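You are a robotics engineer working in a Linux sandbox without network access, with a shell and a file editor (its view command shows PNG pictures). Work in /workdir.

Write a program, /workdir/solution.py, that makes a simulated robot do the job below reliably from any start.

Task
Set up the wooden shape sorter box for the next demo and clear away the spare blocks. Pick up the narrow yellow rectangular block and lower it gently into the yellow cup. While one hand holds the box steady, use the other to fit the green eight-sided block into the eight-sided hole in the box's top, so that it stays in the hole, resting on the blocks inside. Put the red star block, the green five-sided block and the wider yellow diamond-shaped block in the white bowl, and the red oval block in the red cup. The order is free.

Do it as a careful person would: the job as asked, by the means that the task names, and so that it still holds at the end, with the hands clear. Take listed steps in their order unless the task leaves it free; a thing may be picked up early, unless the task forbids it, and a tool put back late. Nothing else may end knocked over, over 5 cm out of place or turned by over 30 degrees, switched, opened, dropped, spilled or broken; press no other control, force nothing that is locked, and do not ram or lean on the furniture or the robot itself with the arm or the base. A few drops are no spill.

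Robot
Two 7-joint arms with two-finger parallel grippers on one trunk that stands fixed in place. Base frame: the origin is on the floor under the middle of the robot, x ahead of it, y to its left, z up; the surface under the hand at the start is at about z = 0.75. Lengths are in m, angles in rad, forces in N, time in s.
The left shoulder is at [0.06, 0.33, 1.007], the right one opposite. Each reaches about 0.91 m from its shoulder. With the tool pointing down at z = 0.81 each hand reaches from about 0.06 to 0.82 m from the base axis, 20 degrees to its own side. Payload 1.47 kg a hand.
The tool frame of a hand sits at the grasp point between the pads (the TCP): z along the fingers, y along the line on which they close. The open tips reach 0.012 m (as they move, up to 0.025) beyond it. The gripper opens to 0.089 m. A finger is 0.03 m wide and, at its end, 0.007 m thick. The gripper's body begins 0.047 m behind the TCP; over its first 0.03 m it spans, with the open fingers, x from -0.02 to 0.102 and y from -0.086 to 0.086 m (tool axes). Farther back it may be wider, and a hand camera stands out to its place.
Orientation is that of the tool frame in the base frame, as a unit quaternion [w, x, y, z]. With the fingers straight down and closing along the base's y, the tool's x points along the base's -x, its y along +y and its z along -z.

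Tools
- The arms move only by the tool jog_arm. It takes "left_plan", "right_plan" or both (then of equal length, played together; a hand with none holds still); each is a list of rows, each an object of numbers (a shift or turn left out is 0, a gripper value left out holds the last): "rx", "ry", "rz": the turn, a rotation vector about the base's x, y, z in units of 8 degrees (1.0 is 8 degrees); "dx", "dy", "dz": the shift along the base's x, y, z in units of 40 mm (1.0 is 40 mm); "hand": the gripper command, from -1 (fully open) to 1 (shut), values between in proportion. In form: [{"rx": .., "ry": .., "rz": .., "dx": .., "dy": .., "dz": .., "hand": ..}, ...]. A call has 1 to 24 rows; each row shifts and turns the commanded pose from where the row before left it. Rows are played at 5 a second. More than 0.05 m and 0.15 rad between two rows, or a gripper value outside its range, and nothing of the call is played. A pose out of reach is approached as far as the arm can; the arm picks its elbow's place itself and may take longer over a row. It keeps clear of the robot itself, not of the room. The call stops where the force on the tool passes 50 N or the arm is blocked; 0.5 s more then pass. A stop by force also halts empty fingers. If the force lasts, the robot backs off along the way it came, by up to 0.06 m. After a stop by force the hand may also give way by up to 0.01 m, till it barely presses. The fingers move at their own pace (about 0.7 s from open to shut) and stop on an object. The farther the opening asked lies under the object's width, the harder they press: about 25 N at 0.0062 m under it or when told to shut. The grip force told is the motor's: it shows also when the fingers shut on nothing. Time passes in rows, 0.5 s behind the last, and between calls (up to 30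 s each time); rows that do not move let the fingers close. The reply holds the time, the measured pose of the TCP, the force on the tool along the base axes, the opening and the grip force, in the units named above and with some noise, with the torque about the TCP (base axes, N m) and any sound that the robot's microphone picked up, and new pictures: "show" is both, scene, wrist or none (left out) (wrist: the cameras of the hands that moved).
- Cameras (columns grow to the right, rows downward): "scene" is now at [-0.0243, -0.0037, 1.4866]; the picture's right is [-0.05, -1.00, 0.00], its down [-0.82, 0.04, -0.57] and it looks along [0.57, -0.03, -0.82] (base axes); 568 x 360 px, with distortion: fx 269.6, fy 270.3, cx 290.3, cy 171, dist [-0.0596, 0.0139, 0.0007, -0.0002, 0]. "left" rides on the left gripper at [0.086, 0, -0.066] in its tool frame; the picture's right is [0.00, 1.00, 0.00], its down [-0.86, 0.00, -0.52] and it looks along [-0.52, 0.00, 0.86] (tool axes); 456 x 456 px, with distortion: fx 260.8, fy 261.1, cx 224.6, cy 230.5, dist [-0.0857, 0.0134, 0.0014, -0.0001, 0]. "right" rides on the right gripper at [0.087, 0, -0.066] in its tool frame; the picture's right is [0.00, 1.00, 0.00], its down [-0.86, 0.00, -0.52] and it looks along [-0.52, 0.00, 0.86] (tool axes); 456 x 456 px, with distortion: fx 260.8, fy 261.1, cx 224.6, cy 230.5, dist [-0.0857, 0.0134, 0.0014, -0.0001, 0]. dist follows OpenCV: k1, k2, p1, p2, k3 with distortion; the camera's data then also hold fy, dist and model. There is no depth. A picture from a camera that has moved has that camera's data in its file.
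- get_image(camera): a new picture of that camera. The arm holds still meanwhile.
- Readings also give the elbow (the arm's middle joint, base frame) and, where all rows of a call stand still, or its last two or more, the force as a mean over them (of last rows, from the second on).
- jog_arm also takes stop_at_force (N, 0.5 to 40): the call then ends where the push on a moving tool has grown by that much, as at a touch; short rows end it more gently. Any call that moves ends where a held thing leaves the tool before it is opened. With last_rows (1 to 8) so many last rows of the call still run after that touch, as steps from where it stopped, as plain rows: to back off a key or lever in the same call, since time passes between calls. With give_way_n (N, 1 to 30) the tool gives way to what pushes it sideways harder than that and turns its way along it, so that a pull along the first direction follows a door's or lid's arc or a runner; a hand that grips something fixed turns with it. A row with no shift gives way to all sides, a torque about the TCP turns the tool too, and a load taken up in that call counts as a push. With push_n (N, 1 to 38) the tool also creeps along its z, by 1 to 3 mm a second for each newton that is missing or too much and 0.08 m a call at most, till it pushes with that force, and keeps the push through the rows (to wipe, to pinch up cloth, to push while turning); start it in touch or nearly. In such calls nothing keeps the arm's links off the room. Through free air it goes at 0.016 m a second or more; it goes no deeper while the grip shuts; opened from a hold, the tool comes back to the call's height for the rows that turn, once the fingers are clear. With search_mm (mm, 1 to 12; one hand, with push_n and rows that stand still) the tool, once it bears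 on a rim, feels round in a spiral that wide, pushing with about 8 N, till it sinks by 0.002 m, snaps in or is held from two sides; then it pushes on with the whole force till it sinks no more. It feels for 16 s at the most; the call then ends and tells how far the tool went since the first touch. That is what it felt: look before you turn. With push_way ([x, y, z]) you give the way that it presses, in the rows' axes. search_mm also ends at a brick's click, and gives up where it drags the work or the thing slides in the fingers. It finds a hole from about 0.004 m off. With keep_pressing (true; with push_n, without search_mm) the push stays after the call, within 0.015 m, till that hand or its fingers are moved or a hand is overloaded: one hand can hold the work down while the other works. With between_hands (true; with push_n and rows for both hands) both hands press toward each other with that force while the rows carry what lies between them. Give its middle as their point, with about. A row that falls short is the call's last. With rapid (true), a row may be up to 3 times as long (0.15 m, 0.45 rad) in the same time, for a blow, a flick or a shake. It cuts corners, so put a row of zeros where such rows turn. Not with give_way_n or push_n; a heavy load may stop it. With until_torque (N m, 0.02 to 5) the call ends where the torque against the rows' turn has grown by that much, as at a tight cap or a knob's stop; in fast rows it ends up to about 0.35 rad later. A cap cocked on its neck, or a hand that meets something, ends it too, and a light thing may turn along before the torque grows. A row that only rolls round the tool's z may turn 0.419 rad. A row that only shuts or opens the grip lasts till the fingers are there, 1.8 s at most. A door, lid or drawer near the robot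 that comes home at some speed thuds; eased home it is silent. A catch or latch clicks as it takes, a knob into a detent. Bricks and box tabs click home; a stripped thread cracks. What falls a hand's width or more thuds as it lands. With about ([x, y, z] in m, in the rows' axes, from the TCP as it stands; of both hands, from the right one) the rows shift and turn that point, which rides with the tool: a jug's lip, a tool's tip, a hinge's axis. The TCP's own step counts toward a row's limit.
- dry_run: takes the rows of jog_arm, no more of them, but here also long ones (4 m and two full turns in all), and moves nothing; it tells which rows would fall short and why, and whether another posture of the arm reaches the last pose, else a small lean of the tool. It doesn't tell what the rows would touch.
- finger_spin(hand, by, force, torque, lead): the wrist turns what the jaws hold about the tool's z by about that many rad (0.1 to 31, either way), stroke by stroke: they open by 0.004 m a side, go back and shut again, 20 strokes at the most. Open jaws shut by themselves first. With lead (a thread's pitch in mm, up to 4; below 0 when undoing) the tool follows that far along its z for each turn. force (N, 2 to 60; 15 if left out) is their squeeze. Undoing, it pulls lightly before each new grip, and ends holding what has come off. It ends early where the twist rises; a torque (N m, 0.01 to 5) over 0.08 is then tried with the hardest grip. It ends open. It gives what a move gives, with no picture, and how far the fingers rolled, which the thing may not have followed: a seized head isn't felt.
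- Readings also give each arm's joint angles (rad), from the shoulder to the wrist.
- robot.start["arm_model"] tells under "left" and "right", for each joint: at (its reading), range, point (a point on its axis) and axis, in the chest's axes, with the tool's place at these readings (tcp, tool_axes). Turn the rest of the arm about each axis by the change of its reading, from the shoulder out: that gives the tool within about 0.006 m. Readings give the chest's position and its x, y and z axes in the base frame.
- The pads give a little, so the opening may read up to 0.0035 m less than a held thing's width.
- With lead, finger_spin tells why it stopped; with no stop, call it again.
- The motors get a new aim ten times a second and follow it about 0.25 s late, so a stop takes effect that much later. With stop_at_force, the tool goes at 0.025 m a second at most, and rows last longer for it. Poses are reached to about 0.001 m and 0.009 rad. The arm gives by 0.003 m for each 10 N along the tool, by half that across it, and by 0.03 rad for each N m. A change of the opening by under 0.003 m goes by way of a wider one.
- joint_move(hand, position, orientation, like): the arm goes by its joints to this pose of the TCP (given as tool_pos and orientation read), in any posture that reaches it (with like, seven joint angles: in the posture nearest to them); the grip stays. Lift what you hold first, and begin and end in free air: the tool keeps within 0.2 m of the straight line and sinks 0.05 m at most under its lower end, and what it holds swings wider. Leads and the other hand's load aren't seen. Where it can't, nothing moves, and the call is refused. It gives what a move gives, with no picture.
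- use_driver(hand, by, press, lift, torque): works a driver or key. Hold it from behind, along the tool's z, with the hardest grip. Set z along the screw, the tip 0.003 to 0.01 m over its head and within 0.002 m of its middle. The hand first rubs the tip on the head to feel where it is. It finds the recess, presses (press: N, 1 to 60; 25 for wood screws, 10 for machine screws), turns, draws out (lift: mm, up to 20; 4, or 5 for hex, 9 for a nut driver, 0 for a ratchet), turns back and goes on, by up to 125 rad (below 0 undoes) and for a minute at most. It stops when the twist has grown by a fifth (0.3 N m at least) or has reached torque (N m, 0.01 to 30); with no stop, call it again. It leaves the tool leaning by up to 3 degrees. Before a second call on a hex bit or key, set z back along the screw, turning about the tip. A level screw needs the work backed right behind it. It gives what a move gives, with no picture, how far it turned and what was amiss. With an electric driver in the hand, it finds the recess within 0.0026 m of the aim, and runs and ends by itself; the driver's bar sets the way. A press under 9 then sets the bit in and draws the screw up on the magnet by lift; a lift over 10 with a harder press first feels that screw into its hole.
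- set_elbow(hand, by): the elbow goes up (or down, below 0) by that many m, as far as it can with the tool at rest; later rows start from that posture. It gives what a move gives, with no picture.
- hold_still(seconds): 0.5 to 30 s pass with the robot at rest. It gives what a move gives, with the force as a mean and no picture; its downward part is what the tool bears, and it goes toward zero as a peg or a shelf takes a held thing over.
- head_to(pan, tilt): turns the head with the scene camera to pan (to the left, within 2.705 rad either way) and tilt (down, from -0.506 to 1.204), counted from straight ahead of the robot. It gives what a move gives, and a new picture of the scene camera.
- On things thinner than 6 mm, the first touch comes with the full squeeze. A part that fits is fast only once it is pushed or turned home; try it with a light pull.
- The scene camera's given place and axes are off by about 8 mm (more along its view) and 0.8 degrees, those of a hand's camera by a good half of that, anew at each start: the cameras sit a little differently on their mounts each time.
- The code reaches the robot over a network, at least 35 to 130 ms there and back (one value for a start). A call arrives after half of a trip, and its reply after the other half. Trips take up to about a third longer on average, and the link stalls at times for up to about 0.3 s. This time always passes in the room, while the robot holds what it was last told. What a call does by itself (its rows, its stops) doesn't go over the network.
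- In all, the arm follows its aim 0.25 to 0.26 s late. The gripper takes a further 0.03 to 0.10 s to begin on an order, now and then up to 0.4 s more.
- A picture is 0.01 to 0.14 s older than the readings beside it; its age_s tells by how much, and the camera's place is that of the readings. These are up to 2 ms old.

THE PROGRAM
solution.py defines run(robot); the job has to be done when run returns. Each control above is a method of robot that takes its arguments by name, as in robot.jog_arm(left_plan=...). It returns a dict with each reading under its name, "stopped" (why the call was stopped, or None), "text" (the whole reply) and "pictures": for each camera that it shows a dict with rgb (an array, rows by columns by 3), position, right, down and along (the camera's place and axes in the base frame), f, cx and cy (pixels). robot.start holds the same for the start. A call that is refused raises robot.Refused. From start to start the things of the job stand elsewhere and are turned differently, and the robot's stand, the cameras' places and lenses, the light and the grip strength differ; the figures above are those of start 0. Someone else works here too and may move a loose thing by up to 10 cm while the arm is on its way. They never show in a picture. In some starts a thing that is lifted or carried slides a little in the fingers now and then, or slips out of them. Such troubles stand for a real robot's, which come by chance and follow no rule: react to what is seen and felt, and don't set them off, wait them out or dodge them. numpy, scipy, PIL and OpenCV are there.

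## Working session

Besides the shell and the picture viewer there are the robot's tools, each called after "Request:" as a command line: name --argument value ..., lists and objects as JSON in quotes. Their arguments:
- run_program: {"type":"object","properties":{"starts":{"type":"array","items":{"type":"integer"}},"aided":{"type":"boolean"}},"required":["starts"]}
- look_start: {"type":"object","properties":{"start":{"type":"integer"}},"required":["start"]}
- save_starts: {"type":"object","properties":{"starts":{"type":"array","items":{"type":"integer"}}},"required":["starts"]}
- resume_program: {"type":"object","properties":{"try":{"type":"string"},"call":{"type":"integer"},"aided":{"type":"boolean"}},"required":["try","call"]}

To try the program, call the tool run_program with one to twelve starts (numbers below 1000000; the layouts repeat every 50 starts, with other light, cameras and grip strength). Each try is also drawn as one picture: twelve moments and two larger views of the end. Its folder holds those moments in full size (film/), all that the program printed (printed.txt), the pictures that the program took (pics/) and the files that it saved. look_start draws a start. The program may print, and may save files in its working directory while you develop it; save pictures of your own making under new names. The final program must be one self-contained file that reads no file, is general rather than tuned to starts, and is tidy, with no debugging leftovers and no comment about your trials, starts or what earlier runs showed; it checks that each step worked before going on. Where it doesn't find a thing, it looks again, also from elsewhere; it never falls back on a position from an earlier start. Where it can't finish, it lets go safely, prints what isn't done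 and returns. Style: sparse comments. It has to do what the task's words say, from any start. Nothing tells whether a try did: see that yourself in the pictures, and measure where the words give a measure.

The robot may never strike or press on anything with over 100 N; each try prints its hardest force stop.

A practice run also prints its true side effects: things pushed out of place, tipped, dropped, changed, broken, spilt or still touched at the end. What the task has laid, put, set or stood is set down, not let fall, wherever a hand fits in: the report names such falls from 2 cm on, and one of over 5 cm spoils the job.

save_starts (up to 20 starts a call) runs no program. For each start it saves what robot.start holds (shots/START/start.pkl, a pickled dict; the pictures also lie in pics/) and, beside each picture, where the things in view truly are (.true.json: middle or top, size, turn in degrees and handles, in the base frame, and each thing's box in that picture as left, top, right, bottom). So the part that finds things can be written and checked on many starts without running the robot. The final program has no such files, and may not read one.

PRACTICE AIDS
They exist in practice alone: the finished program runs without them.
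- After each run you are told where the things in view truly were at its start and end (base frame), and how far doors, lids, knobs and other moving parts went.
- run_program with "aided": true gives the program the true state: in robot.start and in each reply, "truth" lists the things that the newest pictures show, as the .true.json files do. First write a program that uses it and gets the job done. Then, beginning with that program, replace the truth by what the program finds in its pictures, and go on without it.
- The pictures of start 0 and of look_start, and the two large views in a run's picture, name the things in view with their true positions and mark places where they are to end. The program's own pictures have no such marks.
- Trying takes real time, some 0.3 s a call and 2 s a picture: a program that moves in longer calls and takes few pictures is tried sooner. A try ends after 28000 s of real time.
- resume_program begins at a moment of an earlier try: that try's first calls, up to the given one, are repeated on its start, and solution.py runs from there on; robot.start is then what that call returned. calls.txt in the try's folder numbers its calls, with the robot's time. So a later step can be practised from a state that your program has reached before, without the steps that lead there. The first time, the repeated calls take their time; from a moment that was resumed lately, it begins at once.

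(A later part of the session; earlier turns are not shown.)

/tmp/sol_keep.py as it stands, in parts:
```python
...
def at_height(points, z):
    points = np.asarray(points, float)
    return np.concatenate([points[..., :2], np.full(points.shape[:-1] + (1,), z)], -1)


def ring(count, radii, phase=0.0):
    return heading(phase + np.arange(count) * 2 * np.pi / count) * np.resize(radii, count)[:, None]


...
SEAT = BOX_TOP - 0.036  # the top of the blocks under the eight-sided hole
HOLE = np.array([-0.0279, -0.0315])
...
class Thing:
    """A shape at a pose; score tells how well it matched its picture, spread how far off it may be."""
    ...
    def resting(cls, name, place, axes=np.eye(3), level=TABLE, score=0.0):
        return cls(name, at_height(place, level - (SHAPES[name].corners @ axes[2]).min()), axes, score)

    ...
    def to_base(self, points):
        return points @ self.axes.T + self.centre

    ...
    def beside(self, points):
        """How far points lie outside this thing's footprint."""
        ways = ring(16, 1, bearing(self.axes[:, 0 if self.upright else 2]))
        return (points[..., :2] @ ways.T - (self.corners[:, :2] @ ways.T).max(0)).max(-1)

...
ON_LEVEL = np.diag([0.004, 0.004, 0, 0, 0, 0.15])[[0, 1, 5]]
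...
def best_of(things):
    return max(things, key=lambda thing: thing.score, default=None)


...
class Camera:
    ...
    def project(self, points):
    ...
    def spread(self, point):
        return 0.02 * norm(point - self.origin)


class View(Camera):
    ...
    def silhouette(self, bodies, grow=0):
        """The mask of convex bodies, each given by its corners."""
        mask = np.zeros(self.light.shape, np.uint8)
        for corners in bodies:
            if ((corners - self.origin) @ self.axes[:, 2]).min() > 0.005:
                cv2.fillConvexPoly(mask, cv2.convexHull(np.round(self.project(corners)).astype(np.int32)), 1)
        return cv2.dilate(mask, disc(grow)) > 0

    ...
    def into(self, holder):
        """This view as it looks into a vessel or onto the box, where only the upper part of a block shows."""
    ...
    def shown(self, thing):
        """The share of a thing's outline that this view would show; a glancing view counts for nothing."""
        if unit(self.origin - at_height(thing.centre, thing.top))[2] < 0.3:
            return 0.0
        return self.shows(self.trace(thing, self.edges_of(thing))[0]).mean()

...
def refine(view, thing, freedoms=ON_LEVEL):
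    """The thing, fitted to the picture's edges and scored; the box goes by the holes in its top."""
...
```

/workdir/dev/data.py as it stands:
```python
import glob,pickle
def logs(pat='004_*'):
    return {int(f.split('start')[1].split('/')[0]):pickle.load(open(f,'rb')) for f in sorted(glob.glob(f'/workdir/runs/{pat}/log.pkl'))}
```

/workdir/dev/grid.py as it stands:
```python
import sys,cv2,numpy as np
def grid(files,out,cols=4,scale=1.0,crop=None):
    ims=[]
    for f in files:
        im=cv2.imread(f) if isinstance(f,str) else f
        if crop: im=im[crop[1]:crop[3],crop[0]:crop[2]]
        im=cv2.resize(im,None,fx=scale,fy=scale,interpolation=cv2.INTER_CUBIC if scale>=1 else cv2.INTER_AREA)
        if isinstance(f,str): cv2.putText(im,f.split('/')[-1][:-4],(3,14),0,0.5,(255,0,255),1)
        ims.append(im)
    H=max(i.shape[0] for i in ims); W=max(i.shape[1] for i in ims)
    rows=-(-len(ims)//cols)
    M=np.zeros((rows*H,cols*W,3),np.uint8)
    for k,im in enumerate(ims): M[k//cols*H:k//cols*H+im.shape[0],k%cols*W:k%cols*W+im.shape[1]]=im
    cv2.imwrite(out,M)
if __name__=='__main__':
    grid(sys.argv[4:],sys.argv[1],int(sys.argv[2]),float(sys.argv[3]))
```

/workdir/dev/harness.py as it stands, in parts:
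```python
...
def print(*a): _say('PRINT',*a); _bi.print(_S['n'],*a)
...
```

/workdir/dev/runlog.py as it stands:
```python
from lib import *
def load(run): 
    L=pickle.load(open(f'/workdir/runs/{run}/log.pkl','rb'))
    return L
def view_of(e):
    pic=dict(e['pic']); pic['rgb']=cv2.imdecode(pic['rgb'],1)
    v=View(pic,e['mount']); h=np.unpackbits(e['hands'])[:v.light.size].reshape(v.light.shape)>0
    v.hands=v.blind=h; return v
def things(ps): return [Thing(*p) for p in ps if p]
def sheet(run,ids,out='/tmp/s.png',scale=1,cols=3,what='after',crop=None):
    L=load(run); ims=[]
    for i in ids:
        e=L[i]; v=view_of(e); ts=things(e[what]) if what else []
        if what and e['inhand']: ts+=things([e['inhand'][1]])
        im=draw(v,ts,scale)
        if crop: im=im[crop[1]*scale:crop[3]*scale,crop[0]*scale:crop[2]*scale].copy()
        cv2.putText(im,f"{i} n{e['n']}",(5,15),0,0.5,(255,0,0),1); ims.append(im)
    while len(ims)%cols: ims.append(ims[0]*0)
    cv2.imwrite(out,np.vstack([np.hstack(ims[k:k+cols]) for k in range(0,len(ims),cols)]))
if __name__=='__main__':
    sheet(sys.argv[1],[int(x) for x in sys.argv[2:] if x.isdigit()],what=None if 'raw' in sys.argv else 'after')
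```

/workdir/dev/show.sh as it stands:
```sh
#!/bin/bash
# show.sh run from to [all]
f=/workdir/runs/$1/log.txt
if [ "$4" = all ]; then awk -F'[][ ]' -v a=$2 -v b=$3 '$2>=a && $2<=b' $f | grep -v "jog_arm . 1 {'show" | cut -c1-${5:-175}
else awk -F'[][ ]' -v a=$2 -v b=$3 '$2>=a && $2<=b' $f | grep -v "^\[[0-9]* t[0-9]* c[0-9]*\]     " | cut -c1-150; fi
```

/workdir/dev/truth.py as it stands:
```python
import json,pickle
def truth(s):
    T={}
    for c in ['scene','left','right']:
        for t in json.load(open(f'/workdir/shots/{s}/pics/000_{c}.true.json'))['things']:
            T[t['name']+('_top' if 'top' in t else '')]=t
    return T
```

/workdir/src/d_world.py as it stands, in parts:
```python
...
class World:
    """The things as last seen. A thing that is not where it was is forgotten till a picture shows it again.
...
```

Request:
run_program --starts '[37,38,39,32,33,1,2,3]' --aided true

```text
start 37: the program ran to its end; ended at 1319 s after 682 calls; force stops 0; side effects: none; picture: runs/021_start37/film.png
truly, at the start (base frame, m): rectangle block middle [0.597, 0.04, 0.913], turned -118.0 degrees; cup yellow top [0.756, -0.132, 0.754], turned -47.0 degrees; shape sorter box middle [0.639, 0.069, 0.821], turned -102.0 degrees; octagon block middle [0.503, 0.145, 0.77], turned -69.0 degrees; octagon hole top [0.614, 0.103, 0.886], turned -102.0 degrees; star block middle [0.389, -0.106, 0.77], turned 154.0 degrees; bowl top [0.479, -0.415, 0.757], turned -32.0 degrees; pentagon block middle [0.635, -0.183, 0.77], turned -61.0 degrees; diamond block middle [0.512, -0.174, 0.77], turned -43.0 degrees; oval block middle [0.578, -0.273, 0.77], turned 73.0 degrees; cup red top [0.723, -0.361, 0.754], turned -166.0 degrees;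 clover block middle [0.605, 0.103, 0.839], turned -12.0 degrees; hexagon block middle [0.605, 0.103, 0.805], turned -102.0 degrees
truly, at the end (base frame, m): rectangle block middle [0.758, -0.131, 0.774], turned -90.0 degrees; cup yellow top [0.756, -0.131, 0.754], turned -46.0 degrees; shape sorter box middle [0.639, 0.069, 0.821], turned -102.0 degrees; octagon block middle [0.614, 0.102, 0.876], turned -57.0 degrees; octagon hole top [0.614, 0.103, 0.886], turned -102.0 degrees; star block middle [-0.008, -0.216, 0.06], turned 117.0 degrees; bowl top [0.472, -0.415, 0.757], turned -32.0 degrees; pentagon block middle [0.456, -0.412, 0.779], turned -57.0 degrees; diamond block middle [0.488, -0.413, 0.778], turned -53.0 degrees; oval block middle [0.723, -0.362, 0.774], turned 89.0 degrees; cup red top [0.723, -0.361, 0.754], turned -166.0 degrees; bowl middle [0.472, -0.415, 0.778], turned -32.0 degrees; round peg middle [0.579, -0.59, 0.784], turned -90.0 degrees
truly, parts that move: sliding lid slides from 0 (shut) to 120 (open) mm: -0 at the start, -0 to -0 on the way, -0 at the end
115 star: it slipped out of the fingers.
160 star: the star was not found.
204 star: the star was not found.
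248 star: the star was not found.
292 octagon: it slipped out of the fingers.
377 star: the star was not found.
420 star: the star was not found.
463 star: the star was not found.
507 star: the star was not found.
550 star: the star was not found.
594 star: the star was not found.
637 star: the star was not found.
680 star: the star was not found.
682 Not done: the star block is not in the bowl.

start 38: the program ran to its end; ended at 745 s after 391 calls; force stops 0; side effects: block pentagon was dropped, not set down; pentagon block was let fall 9 cm into its place; picture: runs/021_start38/film.png
truly, at the start (base frame, m): rectangle block middle [0.551, 0.147, 0.913], turned -161.0 degrees; cup yellow top [0.454, -0.189, 0.754], turned -121.0 degrees; shape sorter box middle [0.601, 0.139, 0.821], turned -145.0 degrees; octagon block middle [0.308, 0.088, 0.77], turned -168.0 degrees; octagon hole top [0.606, 0.181, 0.886], turned -145.0 degrees; star block middle [0.327, 0.152, 0.77], turned 108.0 degrees; bowl top [0.415, -0.372, 0.757], turned -72.0 degrees; pentagon block middle [0.472, 0.004, 0.77], turned -163.0 degrees; diamond block middle [0.345, -0.097, 0.77], turned 133.0 degrees; oval block middle [0.545, -0.176, 0.77], turned 144.0 degrees; cup red top [0.685, -0.238, 0.754], turned -66.0 degrees; nesting cup middle [0.454, -0.189, 0.78], turned -121.0 degrees; bowl middle [0.415, -0.372, 0.778], turned -72.0 degrees
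truly, at the end (base frame, m): rectangle block middle [0.451, -0.187, 0.774], turned -153.0 degrees; cup yellow top [0.455, -0.189, 0.754], turned -124.0 degrees; shape sorter box middle [0.601, 0.139, 0.821], turned -145.0 degrees; octagon block middle [0.606, 0.18, 0.876], turned -100.0 degrees; octagon hole top [0.606, 0.181, 0.886], turned -145.0 degrees; star block middle [0.409, -0.338, 0.786], turned 136.0 degrees; bowl top [0.415, -0.365, 0.757], turned -72.0 degrees; pentagon block middle [0.466, -0.194, 0.814], turned -109.0 degrees; diamond block middle [0.412, -0.376, 0.772], turned 169.0 degrees; oval block middle [0.685, -0.24, 0.774], turned 107.0 degrees; round peg middle [0.399, -0.54, 0.784], turned -90.0 degrees; square peg middle [0.399, -0.59, 0.784], turned -90.0 degrees; hexagonal peg middle [0.399, -0.64, 0.784], turned -90.0 degrees; sorting tray middle [0.364, -0.6, 0.762], turned -90.0 degrees; bowl middle [0.415, -0.365, 0.778], turned -72.0 degrees
truly, parts that move: sliding lid slides from 0 (shut) to 120 (open) mm: -0 at the start, -0 to -0 on the way, -0 at the end; controller turret turns from 0 (shut) to -50 (open) degrees: 0 at the start, 0 to 0 on the way, 0 at the end
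91 diamond: it slipped out of the fingers.
172 pentagon: it slipped out of the fingers.
192 pentagon: the pentagon did not keep still.
214 pentagon: no grasp has room.
223 pentagon: the pentagon did not keep still.
268 pentagon: no grasp has room.
288 pentagon: no grasp has room.
305 pentagon: the pentagon did not keep still.
323 pentagon: the pentagon did not keep still.
333 pentagon: no grasp has room.
353 pentagon: no grasp has room.
371 pentagon: the pentagon did not keep still.
387 pentagon: no grasp has room.
391 Not done: the pentagon block is not in the bowl.

start 39: the program ran to its end; ended at 827 s after 450 calls; force stops 0; side effects: none; picture: runs/021_start39/film.png
truly, at the start (base frame, m): rectangle block middle [0.341, 0.117, 0.913], turned 131.0 degrees; cup yellow top [0.584, -0.005, 0.754], turned 87.0 degrees; shape sorter box middle [0.352, 0.068, 0.821], turned 146.0 degrees; octagon block middle [0.563, 0.298, 0.77], turned 133.0 degrees; octagon hole top [0.393, 0.079, 0.886], turned 146.0 degrees; star block middle [0.506, -0.003, 0.77], turned -153.0 degrees; bowl top [0.518, -0.385, 0.757], turned -12.0 degrees; pentagon block middle [0.404, -0.119, 0.77], turned 55.0 degrees; diamond block middle [0.318, -0.177, 0.77], turned 82.0 degrees; oval block middle [0.596, -0.104, 0.77], turned 103.0 degrees; cup red top [0.699, -0.079, 0.754], turned 83.0 degrees; clover block middle [0.396, 0.087, 0.839], turned -124.0 degrees; sliding lid middle [0.403, 0.034, 0.829], slid to -0.0 (shut 0.0, open 0.12); hexagon block middle [0.396, 0.087, 0.805], turned 146.0 degrees; trapezoid block middle [0.36, 0.012, 0.779], turned -34.0 degrees; square block middle [0.396, 0.087, 0.774], turned 146.0 degrees
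truly, at the end (base frame, m): rectangle block middle [0.586, -0.004, 0.774], turned 119.0 degrees; cup yellow top [0.584, -0.005, 0.754], turned 87.0 degrees; shape sorter box middle [0.352, 0.068, 0.821], turned 146.0 degrees; octagon block middle [0.392, 0.079, 0.876], turned 147.0 degrees; octagon hole top [0.393, 0.079, 0.886], turned 146.0 degrees; star block middle [0.499, -0.402, 0.783], turned 59.0 degrees; bowl top [0.51, -0.385, 0.757], turned -10.0 degrees; pentagon block middle [0.492, -0.367, 0.785], turned 98.0 degrees; diamond block middle [0.525, -0.378, 0.777], turned 93.0 degrees; oval block middle [0.696, -0.075, 0.774], turned -121.0 degrees; cup red top [0.699, -0.078, 0.754], turned 81.0 degrees; round peg middle [0.435, -0.531, 0.784], turned -90.0 degrees; square peg middle [0.435, -0.581, 0.784], turned -90.0 degrees; hexagonal peg middle [0.435, -0.631, 0.784], turned -90.0 degrees; sorting tray middle [0.4, -0.591, 0.762], turned -90.0 degrees; bowl middle [0.51, -0.385, 0.778], turned -10.0 degrees
truly, parts that move: sliding lid slides from 0 (shut) to 120 (open) mm: -0 at the start, -0 to -0 on the way, -0 at the end
60 oval: it slipped out of the fingers.
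145 oval: the oval was not found.
189 oval: the oval was not found.
232 oval: the oval was not found.
249 diamond: it slipped out of the fingers.
324 pentagon: it slipped out of the fingers.

start 32: the program ran to its end; ended at 533 s after 284 calls; force stops 0; side effects: none; picture: runs/021_start32/film.png
truly, at the start (base frame, m): rectangle block middle [0.664, 0.151, 0.913], turned -123.0 degrees; cup yellow top [0.428, 0.115, 0.754], turned -28.0 degrees; shape sorter box middle [0.708, 0.176, 0.821], turned -107.0 degrees; octagon block middle [0.484, 0.219, 0.77], turned 102.0 degrees; octagon hole top [0.686, 0.211, 0.886], turned -107.0 degrees; star block middle [0.463, -0.031, 0.77], turned 72.0 degrees; bowl top [0.333, -0.251, 0.757], turned -171.0 degrees; pentagon block middle [0.37, 0.005, 0.77], turned -179.0 degrees; diamond block middle [0.318, -0.126, 0.77], turned 160.0 degrees; oval block middle [0.616, -0.106, 0.77], turned -91.0 degrees; cup red top [0.528, -0.21, 0.754], turned -114.0 degrees; nesting cup middle [0.428, 0.115, 0.78], turned -28.0 degrees; clover block middle [0.677, 0.212, 0.839], turned -17.0 degrees; hexagon block middle [0.677, 0.212, 0.805], turned -107.0 degrees; parallelogram block middle [0.659, 0.16, 0.779], turned -103.0 degrees; sliding lid middle [0.726, 0.234, 0.829], slid to -0.0 (shut 0.0, open 0.12)
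truly, at the end (base frame, m): rectangle block middle [0.428, 0.115, 0.774], turned -120.0 degrees; cup yellow top [0.428, 0.115, 0.754], turned -28.0 degrees; shape sorter box middle [0.708, 0.176, 0.821], turned -107.0 degrees; octagon block middle [0.686, 0.211, 0.876], turned -152.0 degrees; octagon hole top [0.686, 0.211, 0.886], turned -107.0 degrees; star block middle [0.34, -0.233, 0.783], turned -18.0 degrees; bowl top [0.328, -0.25, 0.757], turned -168.0 degrees; pentagon block middle [0.295, -0.247, 0.783], turned -18.0 degrees; diamond block middle [0.328, -0.265, 0.778], turned 129.0 degrees; oval block middle [0.525, -0.208, 0.774], turned -148.0 degrees; round peg middle [0.4, -0.49, 0.784], turned -90.0 degrees; square peg middle [0.4, -0.54, 0.784], turned -90.0 degrees; hexagonal peg middle [0.4, -0.59, 0.784], turned -90.0 degrees; sorting tray middle [0.365, -0.55, 0.762], turned -90.0 degrees; bowl middle [0.328, -0.25, 0.778], turned -168.0 degrees
truly, parts that move: sliding lid slides from 0 (shut) to 120 (open) mm: -0 at the start, -0 to -0 on the way, -0 at the end; controller turret turns from 0 (shut) to -50 (open) degrees: 0 at the start, 0 to 0 on the way, 0 at the end
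63 oval: it slipped out of the fingers.
167 pentagon: it slipped out of the fingers.
199 pentagon: it met something on the way down.
229 octagon: it slipped out of the fingers.

start 33: the program ran to its end; ended at 614 s after 329 calls; force stops 0; side effects: block octagon on the floor; picture: runs/021_start33/film.png
truly, at the start (base frame, m): rectangle block middle [0.415, 0.143, 0.913], turned -100.0 degrees; cup yellow top [0.694, 0.008, 0.754], turned 91.0 degrees; shape sorter box middle [0.446, 0.184, 0.821], turned -84.0 degrees; octagon block middle [0.327, 0.217, 0.77], turned -71.0 degrees; octagon hole top [0.412, 0.208, 0.886], turned -84.0 degrees; star block middle [0.297, 0.048, 0.77], turned 174.0 degrees; bowl top [0.482, -0.363, 0.757], turned -18.0 degrees; pentagon block middle [0.505, -0.156, 0.77], turned -141.0 degrees; diamond block middle [0.284, -0.244, 0.77], turned -94.0 degrees; oval block middle [0.531, -0.073, 0.77], turned -166.0 degrees; cup red top [0.431, -0.058, 0.754], turned 169.0 degrees; clover block middle [0.403, 0.206, 0.839], turned 6.0 degrees; sliding lid middle [0.44, 0.245, 0.829], slid to -0.0 (shut 0.0, open 0.12); hexagon block middle [0.403, 0.206, 0.805], turned -84.0 degrees; nesting cup middle [0.431, -0.058, 0.781], turned 169.0 degrees; parallelogram block middle [0.407, 0.15, 0.779], turned -80.0 degrees
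truly, at the end (base frame, m): rectangle block middle [0.695, 0.008, 0.774], turned -120.0 degrees; cup yellow top [0.694, 0.008, 0.754], turned 91.0 degrees; shape sorter box middle [0.445, 0.165, 0.821], turned -88.0 degrees; octagon block middle [-0.09, 0.875, 0.017], turned 95.0 degrees; octagon hole top [0.412, 0.191, 0.886], turned -88.0 degrees; star block middle [0.501, -0.38, 0.781], turned 29.0 degrees; bowl top [0.485, -0.37, 0.757], turned -17.0 degrees; pentagon block middle [0.502, -0.34, 0.792], turned 19.0 degrees; diamond block middle [0.47, -0.363, 0.779], turned -146.0 degrees; oval block middle [0.421, -0.061, 0.774], turned 135.0 degrees; cup red top [0.418, -0.062, 0.754], turned 159.0 degrees; round peg middle [0.41, -0.54, 0.784], turned -90.0 degrees; square peg middle [0.41, -0.59, 0.784], turned -90.0 degrees; hexagonal peg middle [0.41, -0.64, 0.784], turned -90.0 degrees; sorting tray middle [0.375, -0.6, 0.762], turned -90.0 degrees; bowl middle [0.485, -0.37, 0.778], turned -17.0 degrees
truly, parts that move: sliding lid slides from 0 (shut) to 120 (open) mm: -0 at the start, -0 to -0 on the way, -0 at the end
64 oval: it slipped out of the fingers.
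143 diamond: it slipped out of the fingers.
217 pentagon: it slipped out of the fingers.
246 pentagon: the left arm was stopped: stopped in row 3 (left hand): the arm was blocked (forearm on something outside); the commanded pose is now the measured one.
252 pentagon: the left arm was stopped: stopped in row 5 (left hand): the arm was blocked (forearm on something outside); the commanded pose is now the measured one.
317 octagon: it slipped out of the fingers.

start 1: the program ran to its end; ended at 397 s after 206 calls; force stops 0; side effects: cup yellow was pushed out of place; block rectangle was dropped, not set down; picture: runs/021_start1/film.png
truly, at the start (base frame, m): rectangle block middle [0.572, 0.067, 0.913], turned 58.0 degrees; cup yellow top [0.684, -0.046, 0.754], turned -122.0 degrees; shape sorter box middle [0.528, 0.042, 0.821], turned 73.0 degrees; octagon block middle [0.348, 0.236, 0.77], turned 126.0 degrees; octagon hole top [0.55, 0.006, 0.886], turned 73.0 degrees; star block middle [0.35, 0.112, 0.77], turned 116.0 degrees; bowl top [0.397, -0.397, 0.757], turned 92.0 degrees; pentagon block middle [0.561, -0.344, 0.77], turned 81.0 degrees; diamond block middle [0.527, -0.169, 0.77], turned 162.0 degrees; cup red top [0.439, -0.123, 0.754], turned -102.0 degrees; nesting cup middle [0.439, -0.123, 0.781], turned -102.0 degrees; sliding lid middle [0.51, -0.016, 0.829], slid to -0.0 (shut 0.0, open 0.12); clover block middle [0.559, 0.005, 0.839], turned 163.0 degrees; triangle block middle [0.498, 0.088, 0.779], turned 107.0 degrees; trapezoid block middle [0.477, 0.018, 0.779], turned -107.0 degrees; bowl middle [0.397, -0.397, 0.778], turned 92.0 degrees
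truly, at the end (base frame, m): rectangle block middle [0.699, -0.059, 0.774], turned 32.0 degrees; cup yellow top [0.698, -0.062, 0.754], turned -162.0 degrees; shape sorter box middle [0.528, 0.042, 0.821], turned 73.0 degrees; octagon block middle [0.55, 0.007, 0.876], turned 29.0 degrees; octagon hole top [0.55, 0.006, 0.886], turned 73.0 degrees; star block middle [0.388, -0.416, 0.785], turned 138.0 degrees; bowl top [0.398, -0.394, 0.757], turned 90.0 degrees; pentagon block middle [0.377, -0.368, 0.785], turned 130.0 degrees; diamond block middle [0.408, -0.389, 0.777], turned 171.0 degrees; oval block middle [0.436, -0.123, 0.774], turned -147.0 degrees; cup red top [0.437, -0.124, 0.754], turned -102.0 degrees; round peg middle [0.418, -0.54, 0.784], turned -90.0 degrees; square peg middle [0.418, -0.59, 0.784], turned -90.0 degrees; bowl middle [0.398, -0.394, 0.778], turned 90.0 degrees; hexagonal peg middle [0.418, -0.64, 0.784], turned -90.0 degrees; sorting tray middle [0.383, -0.6, 0.762], turned -90.0 degrees
truly, parts that move: sliding lid slides from 0 (shut) to 120 (open) mm: -0 at the start, -0 to -0 on the way, -0 at the end
33 rectangle: it slipped out of the fingers.
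138 pentagon: it slipped out of the fingers.

start 2: the program ran to its end; ended at 419 s after 218 calls; force stops 0; side effects: none; picture: runs/021_start2/film.png
truly, at the start (base frame, m): rectangle block middle [0.725, 0.238, 0.913], turned 110.0 degrees; cup yellow top [0.743, 0.013, 0.754], turned 173.0 degrees; shape sorter box middle [0.718, 0.188, 0.821], turned 126.0 degrees; octagon block middle [0.395, 0.308, 0.77], turned -111.0 degrees; octagon hole top [0.76, 0.184, 0.886], turned 126.0 degrees; star block middle [0.457, 0.009, 0.77], turned 105.0 degrees; bowl top [0.433, -0.37, 0.757], turned -12.0 degrees; pentagon block middle [0.575, -0.359, 0.77], turned 167.0 degrees; diamond block middle [0.341, -0.149, 0.77], turned 39.0 degrees; oval block middle [0.475, 0.192, 0.77], turned -66.0 degrees; cup red top [0.665, -0.324, 0.754], turned -15.0 degrees; bowl middle [0.433, -0.37, 0.778], turned -12.0 degrees
truly, at the end (base frame, m): rectangle block middle [0.744, 0.011, 0.774], turned 45.0 degrees; cup yellow top [0.743, 0.013, 0.754], turned 173.0 degrees; shape sorter box middle [0.718, 0.188, 0.821], turned 126.0 degrees; octagon block middle [0.759, 0.184, 0.876], turned -144.0 degrees; octagon hole top [0.76, 0.184, 0.886], turned 126.0 degrees; star block middle [0.407, -0.358, 0.782], turned 76.0 degrees; bowl top [0.427, -0.356, 0.757], turned -11.0 degrees; pentagon block middle [0.423, -0.326, 0.78], turned 56.0 degrees; diamond block middle [0.441, -0.367, 0.779], turned 37.0 degrees; oval block middle [0.67, -0.318, 0.774], turned -92.0 degrees; cup red top [0.671, -0.318, 0.754], turned -16.0 degrees; round peg middle [0.485, -0.534, 0.784], turned -90.0 degrees; bowl middle [0.427, -0.356, 0.778], turned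 -11.0 degrees; square peg middle [0.485, -0.584, 0.784], turned -90.0 degrees; sorting tray middle [0.45, -0.594, 0.762], turned -90.0 degrees; hexagonal peg middle [0.485, -0.634, 0.784], turned -90.0 degrees
truly, parts that move: sliding lid slides from 0 (shut) to 120 (open) mm: -0 at the start, -0 to -0 on the way, -0 at the end
142 pentagon: it slipped out of the fingers.

start 3: the program ran to its end; ended at 699 s after 383 calls; force stops 0; side effects: none; picture: runs/021_start3/film.png
truly, at the start (base frame, m): rectangle block middle [0.676, 0.159, 0.913], turned 121.0 degrees; cup yellow top [0.697, -0.287, 0.754], turned -140.0 degrees; shape sorter box middle [0.679, 0.108, 0.821], turned 137.0 degrees; octagon block middle [0.294, 0.121, 0.77], turned 88.0 degrees; octagon hole top [0.721, 0.112, 0.886], turned 137.0 degrees; star block middle [0.646, -0.184, 0.77], turned 91.0 degrees; bowl top [0.457, -0.383, 0.757], turned 48.0 degrees; pentagon block middle [0.385, -0.141, 0.77], turned -80.0 degrees; diamond block middle [0.328, -0.226, 0.77], turned -149.0 degrees; oval block middle [0.524, -0.059, 0.77], turned 79.0 degrees; bowl middle [0.457, -0.383, 0.778], turned 48.0 degrees; round power plug middle [0.618, 0.471, 0.771], turned -100.0 degrees; network plug middle [0.622, 0.447, 0.776], turned -100.0 degrees; controller turret middle [0.784, 0.442, 0.944], turned to 0.0 degrees (shut 0.0, open -50.0); nesting cup middle [0.625, -0.425, 0.781], turned -162.0 degrees
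truly, at the end (base frame, m): rectangle block middle [0.698, -0.287, 0.774], turned -61.0 degrees; cup yellow top [0.697, -0.287, 0.754], turned -140.0 degrees; shape sorter box middle [0.679, 0.108, 0.821], turned 137.0 degrees; octagon block middle [0.72, 0.112, 0.876], turned -133.0 degrees; octagon hole top [0.721, 0.112, 0.886], turned 137.0 degrees; star block middle [0.434, -0.365, 0.783], turned 46.0 degrees; bowl top [0.449, -0.384, 0.757], turned 43.0 degrees; pentagon block middle [0.426, -0.4, 0.788], turned -59.0 degrees; diamond block middle [0.462, -0.393, 0.778], turned -111.0 degrees; oval block middle [0.625, -0.426, 0.774], turned -1.0 degrees; round peg middle [0.479, -0.59, 0.784], turned -90.0 degrees; bowl middle [0.449, -0.384, 0.778], turned 43.0 degrees; square peg middle [0.479, -0.64, 0.784], turned -90.0 degrees; sorting tray middle [0.444, -0.65, 0.762], turned -90.0 degrees; hexagonal peg middle [0.479, -0.69, 0.784], turned -90.0 degrees
truly, parts that move: controller turret turns from 0 (shut) to -50 (open) degrees: 0 at the start, 0 to 0 on the way, 0 at the end; sliding lid slides from 0 (shut) to 120 (open) mm: -0 at the start, -0 to -0 on the way, -0 at the end; controller upper arm turns from 0 (shut) to 30 (open) degrees: -0 at the start, -0 to -0 on the way, -0 at the end
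32 rectangle: it slipped out of the fingers.
```

```bash
cd /workdir && dev/show.sh 021_start33 215 256 | cut -c1-170 | head -70; dev/show.sh 021_start33 244 247 all 220;  dev/show.sh 021_start33 315 330
```

```text
[216 t395 c60] == set_down ['bowl']
[216 t395 c60]  travel right [ 0.516 -0.338  0.976  1.136 -0.166 -0.386]
[217 t399 c60] PRINT pentagon: it slipped out of the fingers.
[217 t399 c60] == regroup []
[219 t403 c60]  travel right [ 0.456 -0.337  1.05  -0.017  0.3   -0.005]
[221 t407 c61]   see 55 bowl [ 0.485 -0.368  0.778] s1.05 sp7 ERR [0.  0.1]
[221 t407 c61]  travel right [ 0.425 -0.363  0.946 -0.089  0.299 -0.027]
[223 t411 c62]   see 56 bowl [ 0.485 -0.367  0.778] s1.10 sp5 ERR [-0.   0.9]
[223 t411 c62]   see 56 pentagon [ 0.498 -0.285  0.77 ] s0.61 sp6 ERR [-1.7 -1.5  4. ] -17 tilt 0/90
[223 t411 c62]  in_goal 56 pentagon NOT SEEN
[223 t411 c62]  travel right [ 0.439 -0.291  0.93   0.103  0.298  0.031]
[225 t414 c62]   see 57 bowl [ 0.485 -0.367  0.778] s1.11 sp5 ERR [0.1 1.3]
[225 t414 c62]   see 57 pentagon [ 0.497 -0.285  0.765] LYING s0.69 sp5 ERR [-2.9 -2.1 -0.7] -35 tilt 90/90
[225 t414 c62]  travel right [ 0.425 -0.362  0.946 -0.086  0.299 -0.026]
[227 t417 c62]   see 58 bowl [ 0.485 -0.367  0.778] s1.10 sp5 ERR [0.2 0.6]
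[227 t417 c62] == pick ['pentagon']
[227 t417 c63]  grasp pentagon left [ 0.498 -0.274  0.781  1.475 -0.048 -0.498] cost 22.4 direct False w 0.0359
[227 t417 c63]  travel right [ 0.28 -0.5   1.1  -0.5   0.    0.  ]
[228 t420 c63]  travel left [ 0.498 -0.274  0.921  1.475 -0.048 -0.498]
[233 t430 c63]   see 59 bowl [ 0.485 -0.371  0.778] s0.84 sp5 ERR [-0.4 -2.8]
[233 t430 c63]   see 59 pentagon [ 0.497 -0.287  0.765] LYING s0.64 sp4 ERR [-3.3 -3.8 -0.7] -35 tilt 90/90
[233 t430 c63]  grasp pentagon left [ 0.498 -0.275  0.781  1.481 -0.045 -0.498] cost 20.5 direct False w 0.0359
[233 t430 c63]  travel left [ 0.498 -0.275  0.811  1.481 -0.045 -0.498]
[235 t433 c64]   see 60 pentagon [ 0.496 -0.286  0.765] LYING s0.69 sp2 ERR [-3.8 -3.5 -0.7] -36 tilt 90/90
[235 t433 c64]  grasp pentagon left [ 0.498 -0.275  0.781  1.469 -0.051 -0.497] cost 20.3 direct False w 0.0359
[237 t436 c64]  lower (5,) False miss [ 2.3  1.1 -0.1  1.   1.4  0.7]
[240 t439 c64]   fit  61 s0.73 moved [ 2.3  1.1 -1.4] [0.7 2.5 0.3]
[240 t439 c64]   held pentagon [ 0.498 -0.284  0.765] LYING s0.00 sp3 ERR [-3.4 -1.7 -1.7] 36 tilt 87/90 [-0.972 -0.034  0.91 ]
[241 t441 c64] == set_down []
[241 t441 c64]  travel left [ 0.658 -0.224  0.931 -1.469  0.093 -1.022]
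[244 t449 c65]   fit  62 s0.85 moved [0.4 0.7 0.2] [ 0.5  0.6 -0.1]
[244 t449 c65]   held pentagon [ 0.657 -0.24   0.921] s0.00 sp3 ERR [ 0.4 -0.9 -0.3] 0 tilt 1/3 [-0.972 -0.034  0.91 ]
[244 t449 c65]  travel left [ 0.658 -0.224  0.818 -1.476  0.082 -1.012]
[246 t452 c65] PRINT pentagon: the left arm was stopped: stopped in row 3 (left hand): the arm was blocked (forearm on something outside); the command
[246 t452 c65] == regroup []
[248 t456 c65] == set_down []
[248 t456 c65]  travel left [ 0.547 -0.185  0.93  -2.    -0.435 -0.917]
[250 t459 c65]   fit  63 s0.75 moved [ 0.2 -0.4  0. ] [-0.1 -0.2 -0.8]
[250 t459 c65]   held pentagon [ 0.541 -0.2    0.92 ] s0.00 sp3 ERR [ 0.1 -1.8  0.3] 0 tilt 0/4 [-0.972 -0.034  0.91 ]
[250 t459 c65]  travel left [ 0.546 -0.185  0.818 -2.013 -0.435 -0.921]
[252 t462 c65] PRINT pentagon: the left arm was stopped: stopped in row 5 (left hand): the arm was blocked (forearm on something outside); the command
[252 t462 c65] == regroup []
[254 t467 c65] == set_down []
[254 t467 c65]  travel left [ 0.604 -0.202  0.93   0.082  1.015  0.084]
[244 t449 c65]   fit  62 s0.85 moved [0.4 0.7 0.2] [ 0.5  0.6 -0.1]
[244 t449 c65]   held pentagon [ 0.657 -0.24   0.921] s0.00 sp3 ERR [ 0.4 -0.9 -0.3] 0 tilt 1/3 [-0.972 -0.034  0.91 ]
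[244 t449 c65]  travel left [ 0.658 -0.224  0.818 -1.476  0.082 -1.012]
[245 t450 c65]     jog_arm l 5   pos [0.6558, -0.2238, 0.8903] f [0.8, 0.2, -0.6] w 0.037 21.6 J [ 0.   1.5  1.4  1.1 -0.8  0.6 -0.8] el 1.0104 STOP stopped in row 3 (left hand): the arm was blocked (forearm on something
[245 t450 c65]       text: the left forearm leant on something, up to 26 N / stops so far: 1 / stopped in row 3 (left hand): the arm was blocked (forearm on something outside); the commanded pose is now the measured one
[246 t452 c65]     hold_still r 0 {'seconds': 0.5}  pos [0.2808, -0.4994, 1.1049] f [1.0, -0.3, 0.8] w 0.0 17.4 J [-0.3 -0.7 -0.2  2.2 -0.1  1.6  0. ] el 1.2657 
[246 t452 c65]       text: the left forearm leant on something, up to 7 N / stops so far: 1
[246 t452 c65] PRINT pentagon: the left arm was stopped: stopped in row 3 (left hand): the arm was blocked (forearm on something outside); the commanded pose is now the measured one.
[246 t452 c65] == regroup []
[247 t454 c65]     jog_arm l 7   pos [0.6556, -0.2235, 0.9499] f [0.2, 0.4, 0.1] w 0.037 21.0 J [ 0.   1.4  1.4  1.1 -0.7  0.6 -0.8] el 1.0389 
[247 t454 c65]       text: the left forearm leant on something, up to 7 N / stops so far: 1
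[316 t583 c78] == fit []
[316 t583 c78]  steadying [0.409 0.208 0.923 3.256 0.403 0.04 ] [ 0.5    0.24   0.919  1.571 -0.    -0.95 ] 2.9
[316 t583 c78]  travel right [0.409 0.208 1.013 3.256 0.403 0.04 ]
[317 t585 c78] PRINT octagon: it slipped out of the fingers.
[317 t585 c78] == regroup []
[318 t587 c78]  travel right [ 0.28 -0.5   1.1  -0.5   0.    0.  ]
[320 t596 c78]  travel left [ 0.353  0.23   1.05  -0.33   0.284 -0.097]
[322 t600 c78]   see 78 box [0.444 0.166 0.822] s0.87 sp6 ERR [-0.9  0.7  0.5] 0 tilt 0/0
[322 t600 c78]  travel left [ 0.385  0.276  1.033 -0.166  0.296 -0.05 ]
[324 t602 c78]   see 79 box [0.444 0.165 0.822] s0.66 sp6 ERR [-0.9  0.3  0.5] 0 tilt 0/0
[324 t602 c78]  in_goal 79 octagon [0.412 0.194 0.877] s0.42 sp5 ERR [ 502.3 -681.1  860. ] -3 tilt 0/90
[324 t602 c78]  travel left [ 0.356  0.215  1.037 -0.369  0.28  -0.108]
[326 t605 c79]   see 80 box [0.444 0.165 0.822] s0.84 sp6 ERR [-1.   0.3  0.5] -0 tilt 0/0
[326 t605 c79]   see 80 octagon [0.413 0.192 0.877] s0.37 sp5 ERR [ 503.  -683.1  860. ] -2 tilt 0/90
[326 t605 c79]  travel left [ 0.385  0.275  1.033 -0.167  0.296 -0.05 ]
[328 t608 c79]   see 81 box [0.444 0.165 0.822] s0.70 sp6 ERR [-0.6  0.2  0.5] -0 tilt 0/0
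[328 t608 c79]   see 81 octagon [0.413 0.194 0.877] s0.57 sp5 ERR [ 503.5 -681.1  860. ] -3 tilt 0/90
[328 t608 c79] == pick ['octagon']
[328 t608 c81]  grasp octagon NONE
[328 t608 c81] == finish []
[328 t608 c81]  travel left [0.28 0.5  1.1  0.5  0.   0.  ]
[329 t614 c82] END
```

View /workdir/runs/021_start33/film.png

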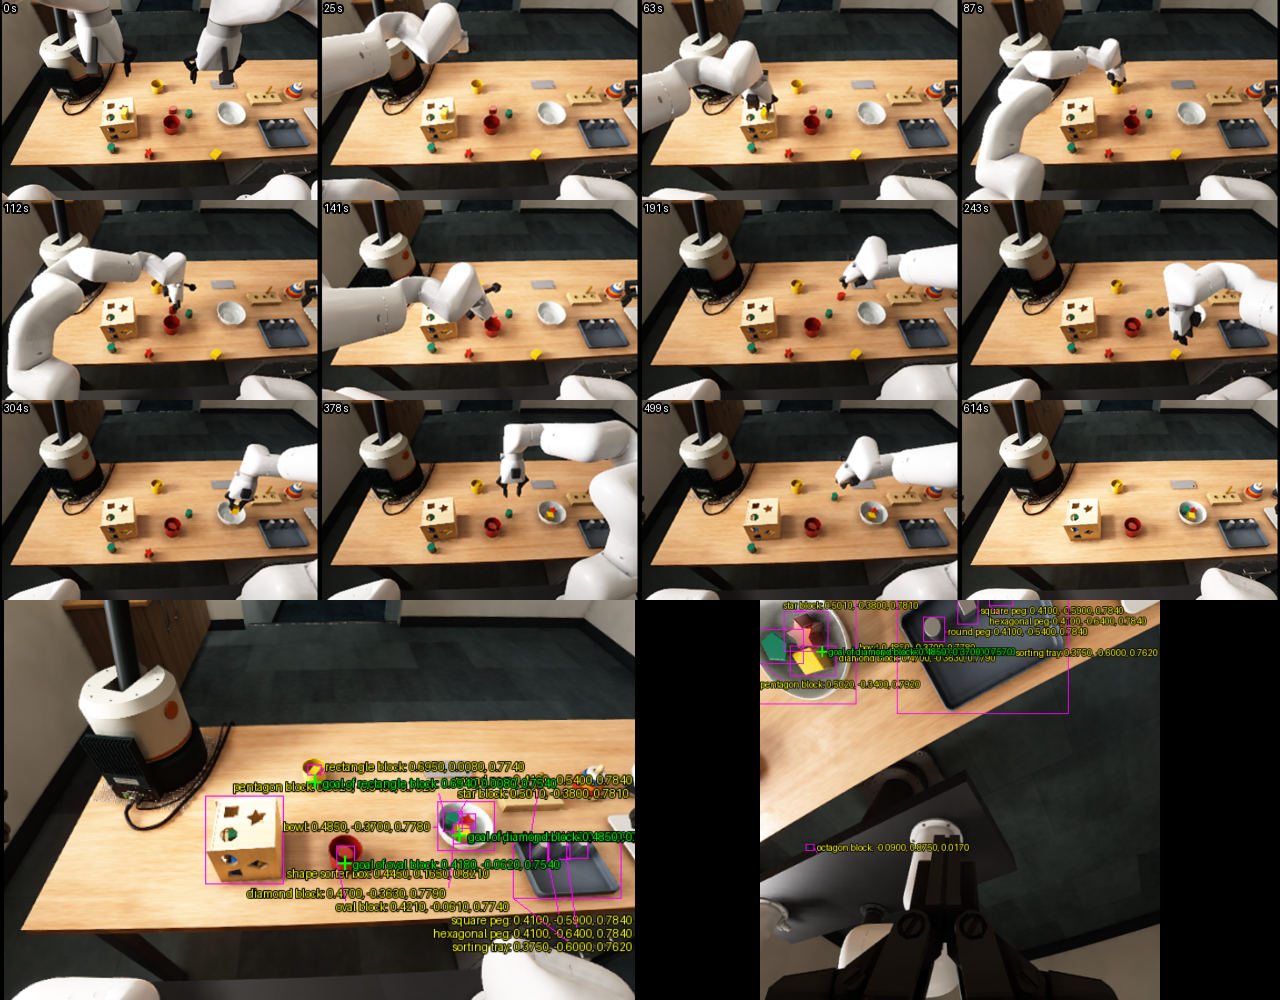

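```bash
cd /workdir && cat dev/lib.py | head -30; cat > dev/o1.py <<'E'
from runlog import *
import glob,sys
rows=[]
for d in sorted(glob.glob('/workdir/runs/0[12][1789]_start*')):
    if '011' in d: continue
    try: L=load(d.split('/')[-1])
    except Exception: continue
    k=0
    for i,e in enumerate(L):
        T={t.name:t for t in things(e['after'])}
        if 'box' not in T or e['held']: continue
        v=view_of(e); box=T['box']
        if v.shown(box)<0.7 or v.spread(box.centre)>0.0065: continue
        tr=e['all'].get('octagon block'); 
        seated=tr is not None and box.beside(np.array(tr['centre']))<0 and tr['centre'][2]>0.86
        if not seated:
            k+=1
            if k>4: continue
        w=World(); w.things={'box':box}
        inner=v.into(box); hole=box.to_base(at_height(HOLE,0))
        fit=best_of(refine(inner,Thing.resting('octagon',hole,box.axes,SEAT+up),0.1*ON_LEVEL) for up in np.arange(0,0.037,0.003))
        m=v.silhouette([fit.to_base(fit.shape.top*[0.85,0.85,1])])&~v.hands
        out=v.silhouette([box.to_base(at_height(HOLE+ring(8,0.027),0.0715))])&~v.silhouette([box.to_base(at_height(HOLE+ring(8,0.022),0.0715))])
        g=v.rgb[...,1]
        rows.append((seated,d[14:],i,fit.score,fit.bottom-SEAT,v.masks['green'][m].mean(),np.median(g[m])/np.median(g[out]),np.percentile(g[m],10)/np.percentile(g[m],90)))
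for s in (True,False):
    R=[r for r in rows if r[0]==s]; A=np.array([r[3:] for r in R])
    print(s,len(R)); print(np.percentile(A,[0,2,10,50,90,98,100],axis=0).round(3))
    for r in sorted(R,key=lambda r:r[3]*(1 if s else -1))[:8]: print('  ',r[1:3],np.round(r[3:],3))
E
cd dev && OMP_NUM_THREADS=1 timeout 550 python o1.py
```

```text
import glob,sys,pickle,time,json
sys.path.insert(0,'/workdir/dev')
for f in sorted(glob.glob('/workdir/src/[a-y]_*.py')): exec(compile(open(f).read(),f,'exec'))
from data import logs
from grid import grid
from truth import truth
np.set_printoptions(precision=2,suppress=True,linewidth=170)
TN={'box':'shape sorter box','yellow cup':'cup yellow_top','red cup':'cup red_top','bowl':'bowl_top'}
def true_thing(T,n):
    t=T.get(TN.get(n,n+' block'))
    if t is None: return None
    if 'top' in t: return Thing.resting(n,np.array(t['top']))
    A=about_z(np.radians(t['yaw']))
    return Thing(n,np.array(t['centre'])-(A[:,1]*0.002 if n in('star','pentagon') else 0),A)
def draw(v,things,scale=1,im=None):
    if im is None: im=cv2.resize(v.rgb.astype(np.uint8)[...,::-1],None,fx=scale,fy=scale,interpolation=cv2.INTER_CUBIC).copy()
    for t in things:
        if t is None: continue
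        P,_,outer=v.edges_of(t); P=t.to_base(P)
        if outer is None: outer=np.ones(len(P),bool)
        for p,o in zip((v.project(P)+.5)*scale-.5,outer): cv2.circle(im,tuple((p*8).astype(int)),6,(255,0,255) if o else (255,128,0),-1,cv2.LINE_AA,3)
    return im
def mask_line(im,m,scale=1,col=(0,255,0)):
    for c in cv2.findContours(m.astype(np.uint8),cv2.RETR_LIST,cv2.CHAIN_APPROX_SIMPLE)[0]: cv2.polylines(im,[(c*scale).astype(np.int32)],True,col)
    return im
def err(a,b):
    e=(a.centre-b.centre)[:2]*1000
    p=a.shape.period or (2*np.pi if a.name=='box' else 0)
    return np.r_[e,np.degrees(wrap(bearing(a.axes[:,0])-bearing(b.axes[:,0]),p)) if p else 0]
class Fake:/workdir/dev/o1.py:25: RuntimeWarning: Mean of empty slice.
  rows.append((seated,d[14:],i,fit.score,fit.bottom-SEAT,v.masks['green'][m].mean(),np.median(g[m])/np.median(g[out]),np.percentile(g[m],10)/np.percentile(g[m],90)))
numpy/_core/_methods.py:144: RuntimeWarning: invalid value encountered in divide
  ret = ret.dtype.type(ret / rcount)
numpy/_core/fromnumeric.py:3860: RuntimeWarning: Mean of empty slice.
  return _methods._mean(a, axis=axis, dtype=dtype,
Traceback (most recent call last):
  File "/workdir/dev/o1.py", line 25, in <module>
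    rows.append((seated,d[14:],i,fit.score,fit.bottom-SEAT,v.masks['green'][m].mean(),np.median(g[m])/np.median(g[out]),np.percentile(g[m],10)/np.percentile(g[m],90)))
                                                                                                                        ~~~~~~~~~~~~~^^^^^^^^^
IndexError: index -1 is out of bounds for axis 0 with size 0
```

```bash
cd /workdir/dev && sed -i 's/        g=v.rgb\[...,1\]/        g=v.rgb[...,1]\n        if m.sum()<20: continue/' o1.py && OMP_NUM_THREADS=1 timeout 550 python o1.py
```

```text
True 35
[[0.15 0.   0.17 0.17 0.12]
 [0.23 0.   0.18 0.23 0.14]
 [0.43 0.   0.35 0.46 0.45]
 [0.58 0.   1.   0.58 0.76]
 [0.67 0.   1.   0.9  0.93]
 [0.72 0.01 1.   0.94 0.93]
 [0.73 0.01 1.   0.97 0.94]]
   ('021_start37', 98) [0.15 0.   0.33 0.25 0.16]
   ('021_start37', 100) [0.26 0.   0.52 0.55 0.16]
   ('017_start15', 45) [0.41 0.   1.   0.56 0.77]
   ('018_start28', 46) [0.43 0.   0.17 0.97 0.68]
   ('018_start22', 53) [0.44 0.   0.96 0.49 0.66]
   ('017_start17', 46) [0.48 0.   0.18 0.92 0.5 ]
   ('019_start34', 51) [0.5  0.   1.   0.69 0.62]
   ('019_start36', 49) [0.52 0.   1.   0.57 0.79]
False 51
[[0.04 0.   0.   0.11 0.13]
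 [0.06 0.   0.   0.11 0.14]
 [0.1  0.   0.   0.14 0.16]
 [0.38 0.   0.   0.19 0.24]
 [0.62 0.01 0.21 0.44 0.47]
 [0.88 0.02 0.29 1.01 0.95]
 [0.92 0.02 0.33 1.03 1.  ]]
   ('021_start32', 55) [0.92 0.02 0.   0.14 0.2 ]
   ('021_start33', 80) [0.88 0.01 0.   0.29 0.42]
   ('021_start33', 78) [0.87 0.01 0.   0.29 0.47]
   ('021_start39', 39) [0.74 0.01 0.   0.14 0.27]
   ('021_start39', 77) [0.66 0.01 0.   0.13 0.24]
   ('021_start39', 58) [0.62 0.01 0.   0.14 0.26]
   ('017_start17', 6) [0.47 0.01 0.   0.21 0.47]
   ('019_start36', 7) [0.46 0.01 0.   0.19 0.21]
```

```bash
cd /workdir/dev && cat > /tmp/o2.py <<'E'
import sys; sys.path.insert(0,'/workdir/dev')
from runlog import *
items=[('021_start37',98),('021_start37',100),('017_start15',45),('018_start28',46),('018_start22',53),('017_start17',46),('021_start32',55),('021_start33',80),('021_start33',79),('021_start39',39),('017_start17',6),('019_start36',7)]
ims=[]
for r,i in items:
    e=load(r)[i]; v=view_of(e); box={t.name:t for t in things(e['after'])}['box']
    p=v.project(box.to_base(at_height(HOLE,0.0715))).astype(int)
    im=cv2.copyMakeBorder(v.rgb.astype(np.uint8)[...,::-1],60,60,60,60,0)[p[1]+10:p[1]+110,p[0]+10:p[0]+110]
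    im=cv2.resize(im,None,fx=2,fy=2,interpolation=cv2.INTER_CUBIC).copy(); cv2.putText(im,f'{r} {i}',(2,12),0,0.4,(255,0,0)); ims.append(im)
cv2.imwrite('/tmp/s.png',np.vstack([np.hstack(ims[:6]),np.hstack(ims[6:])]))
E
OMP_NUM_THREADS=1 python /tmp/o2.py
```

```text
(no output)
```

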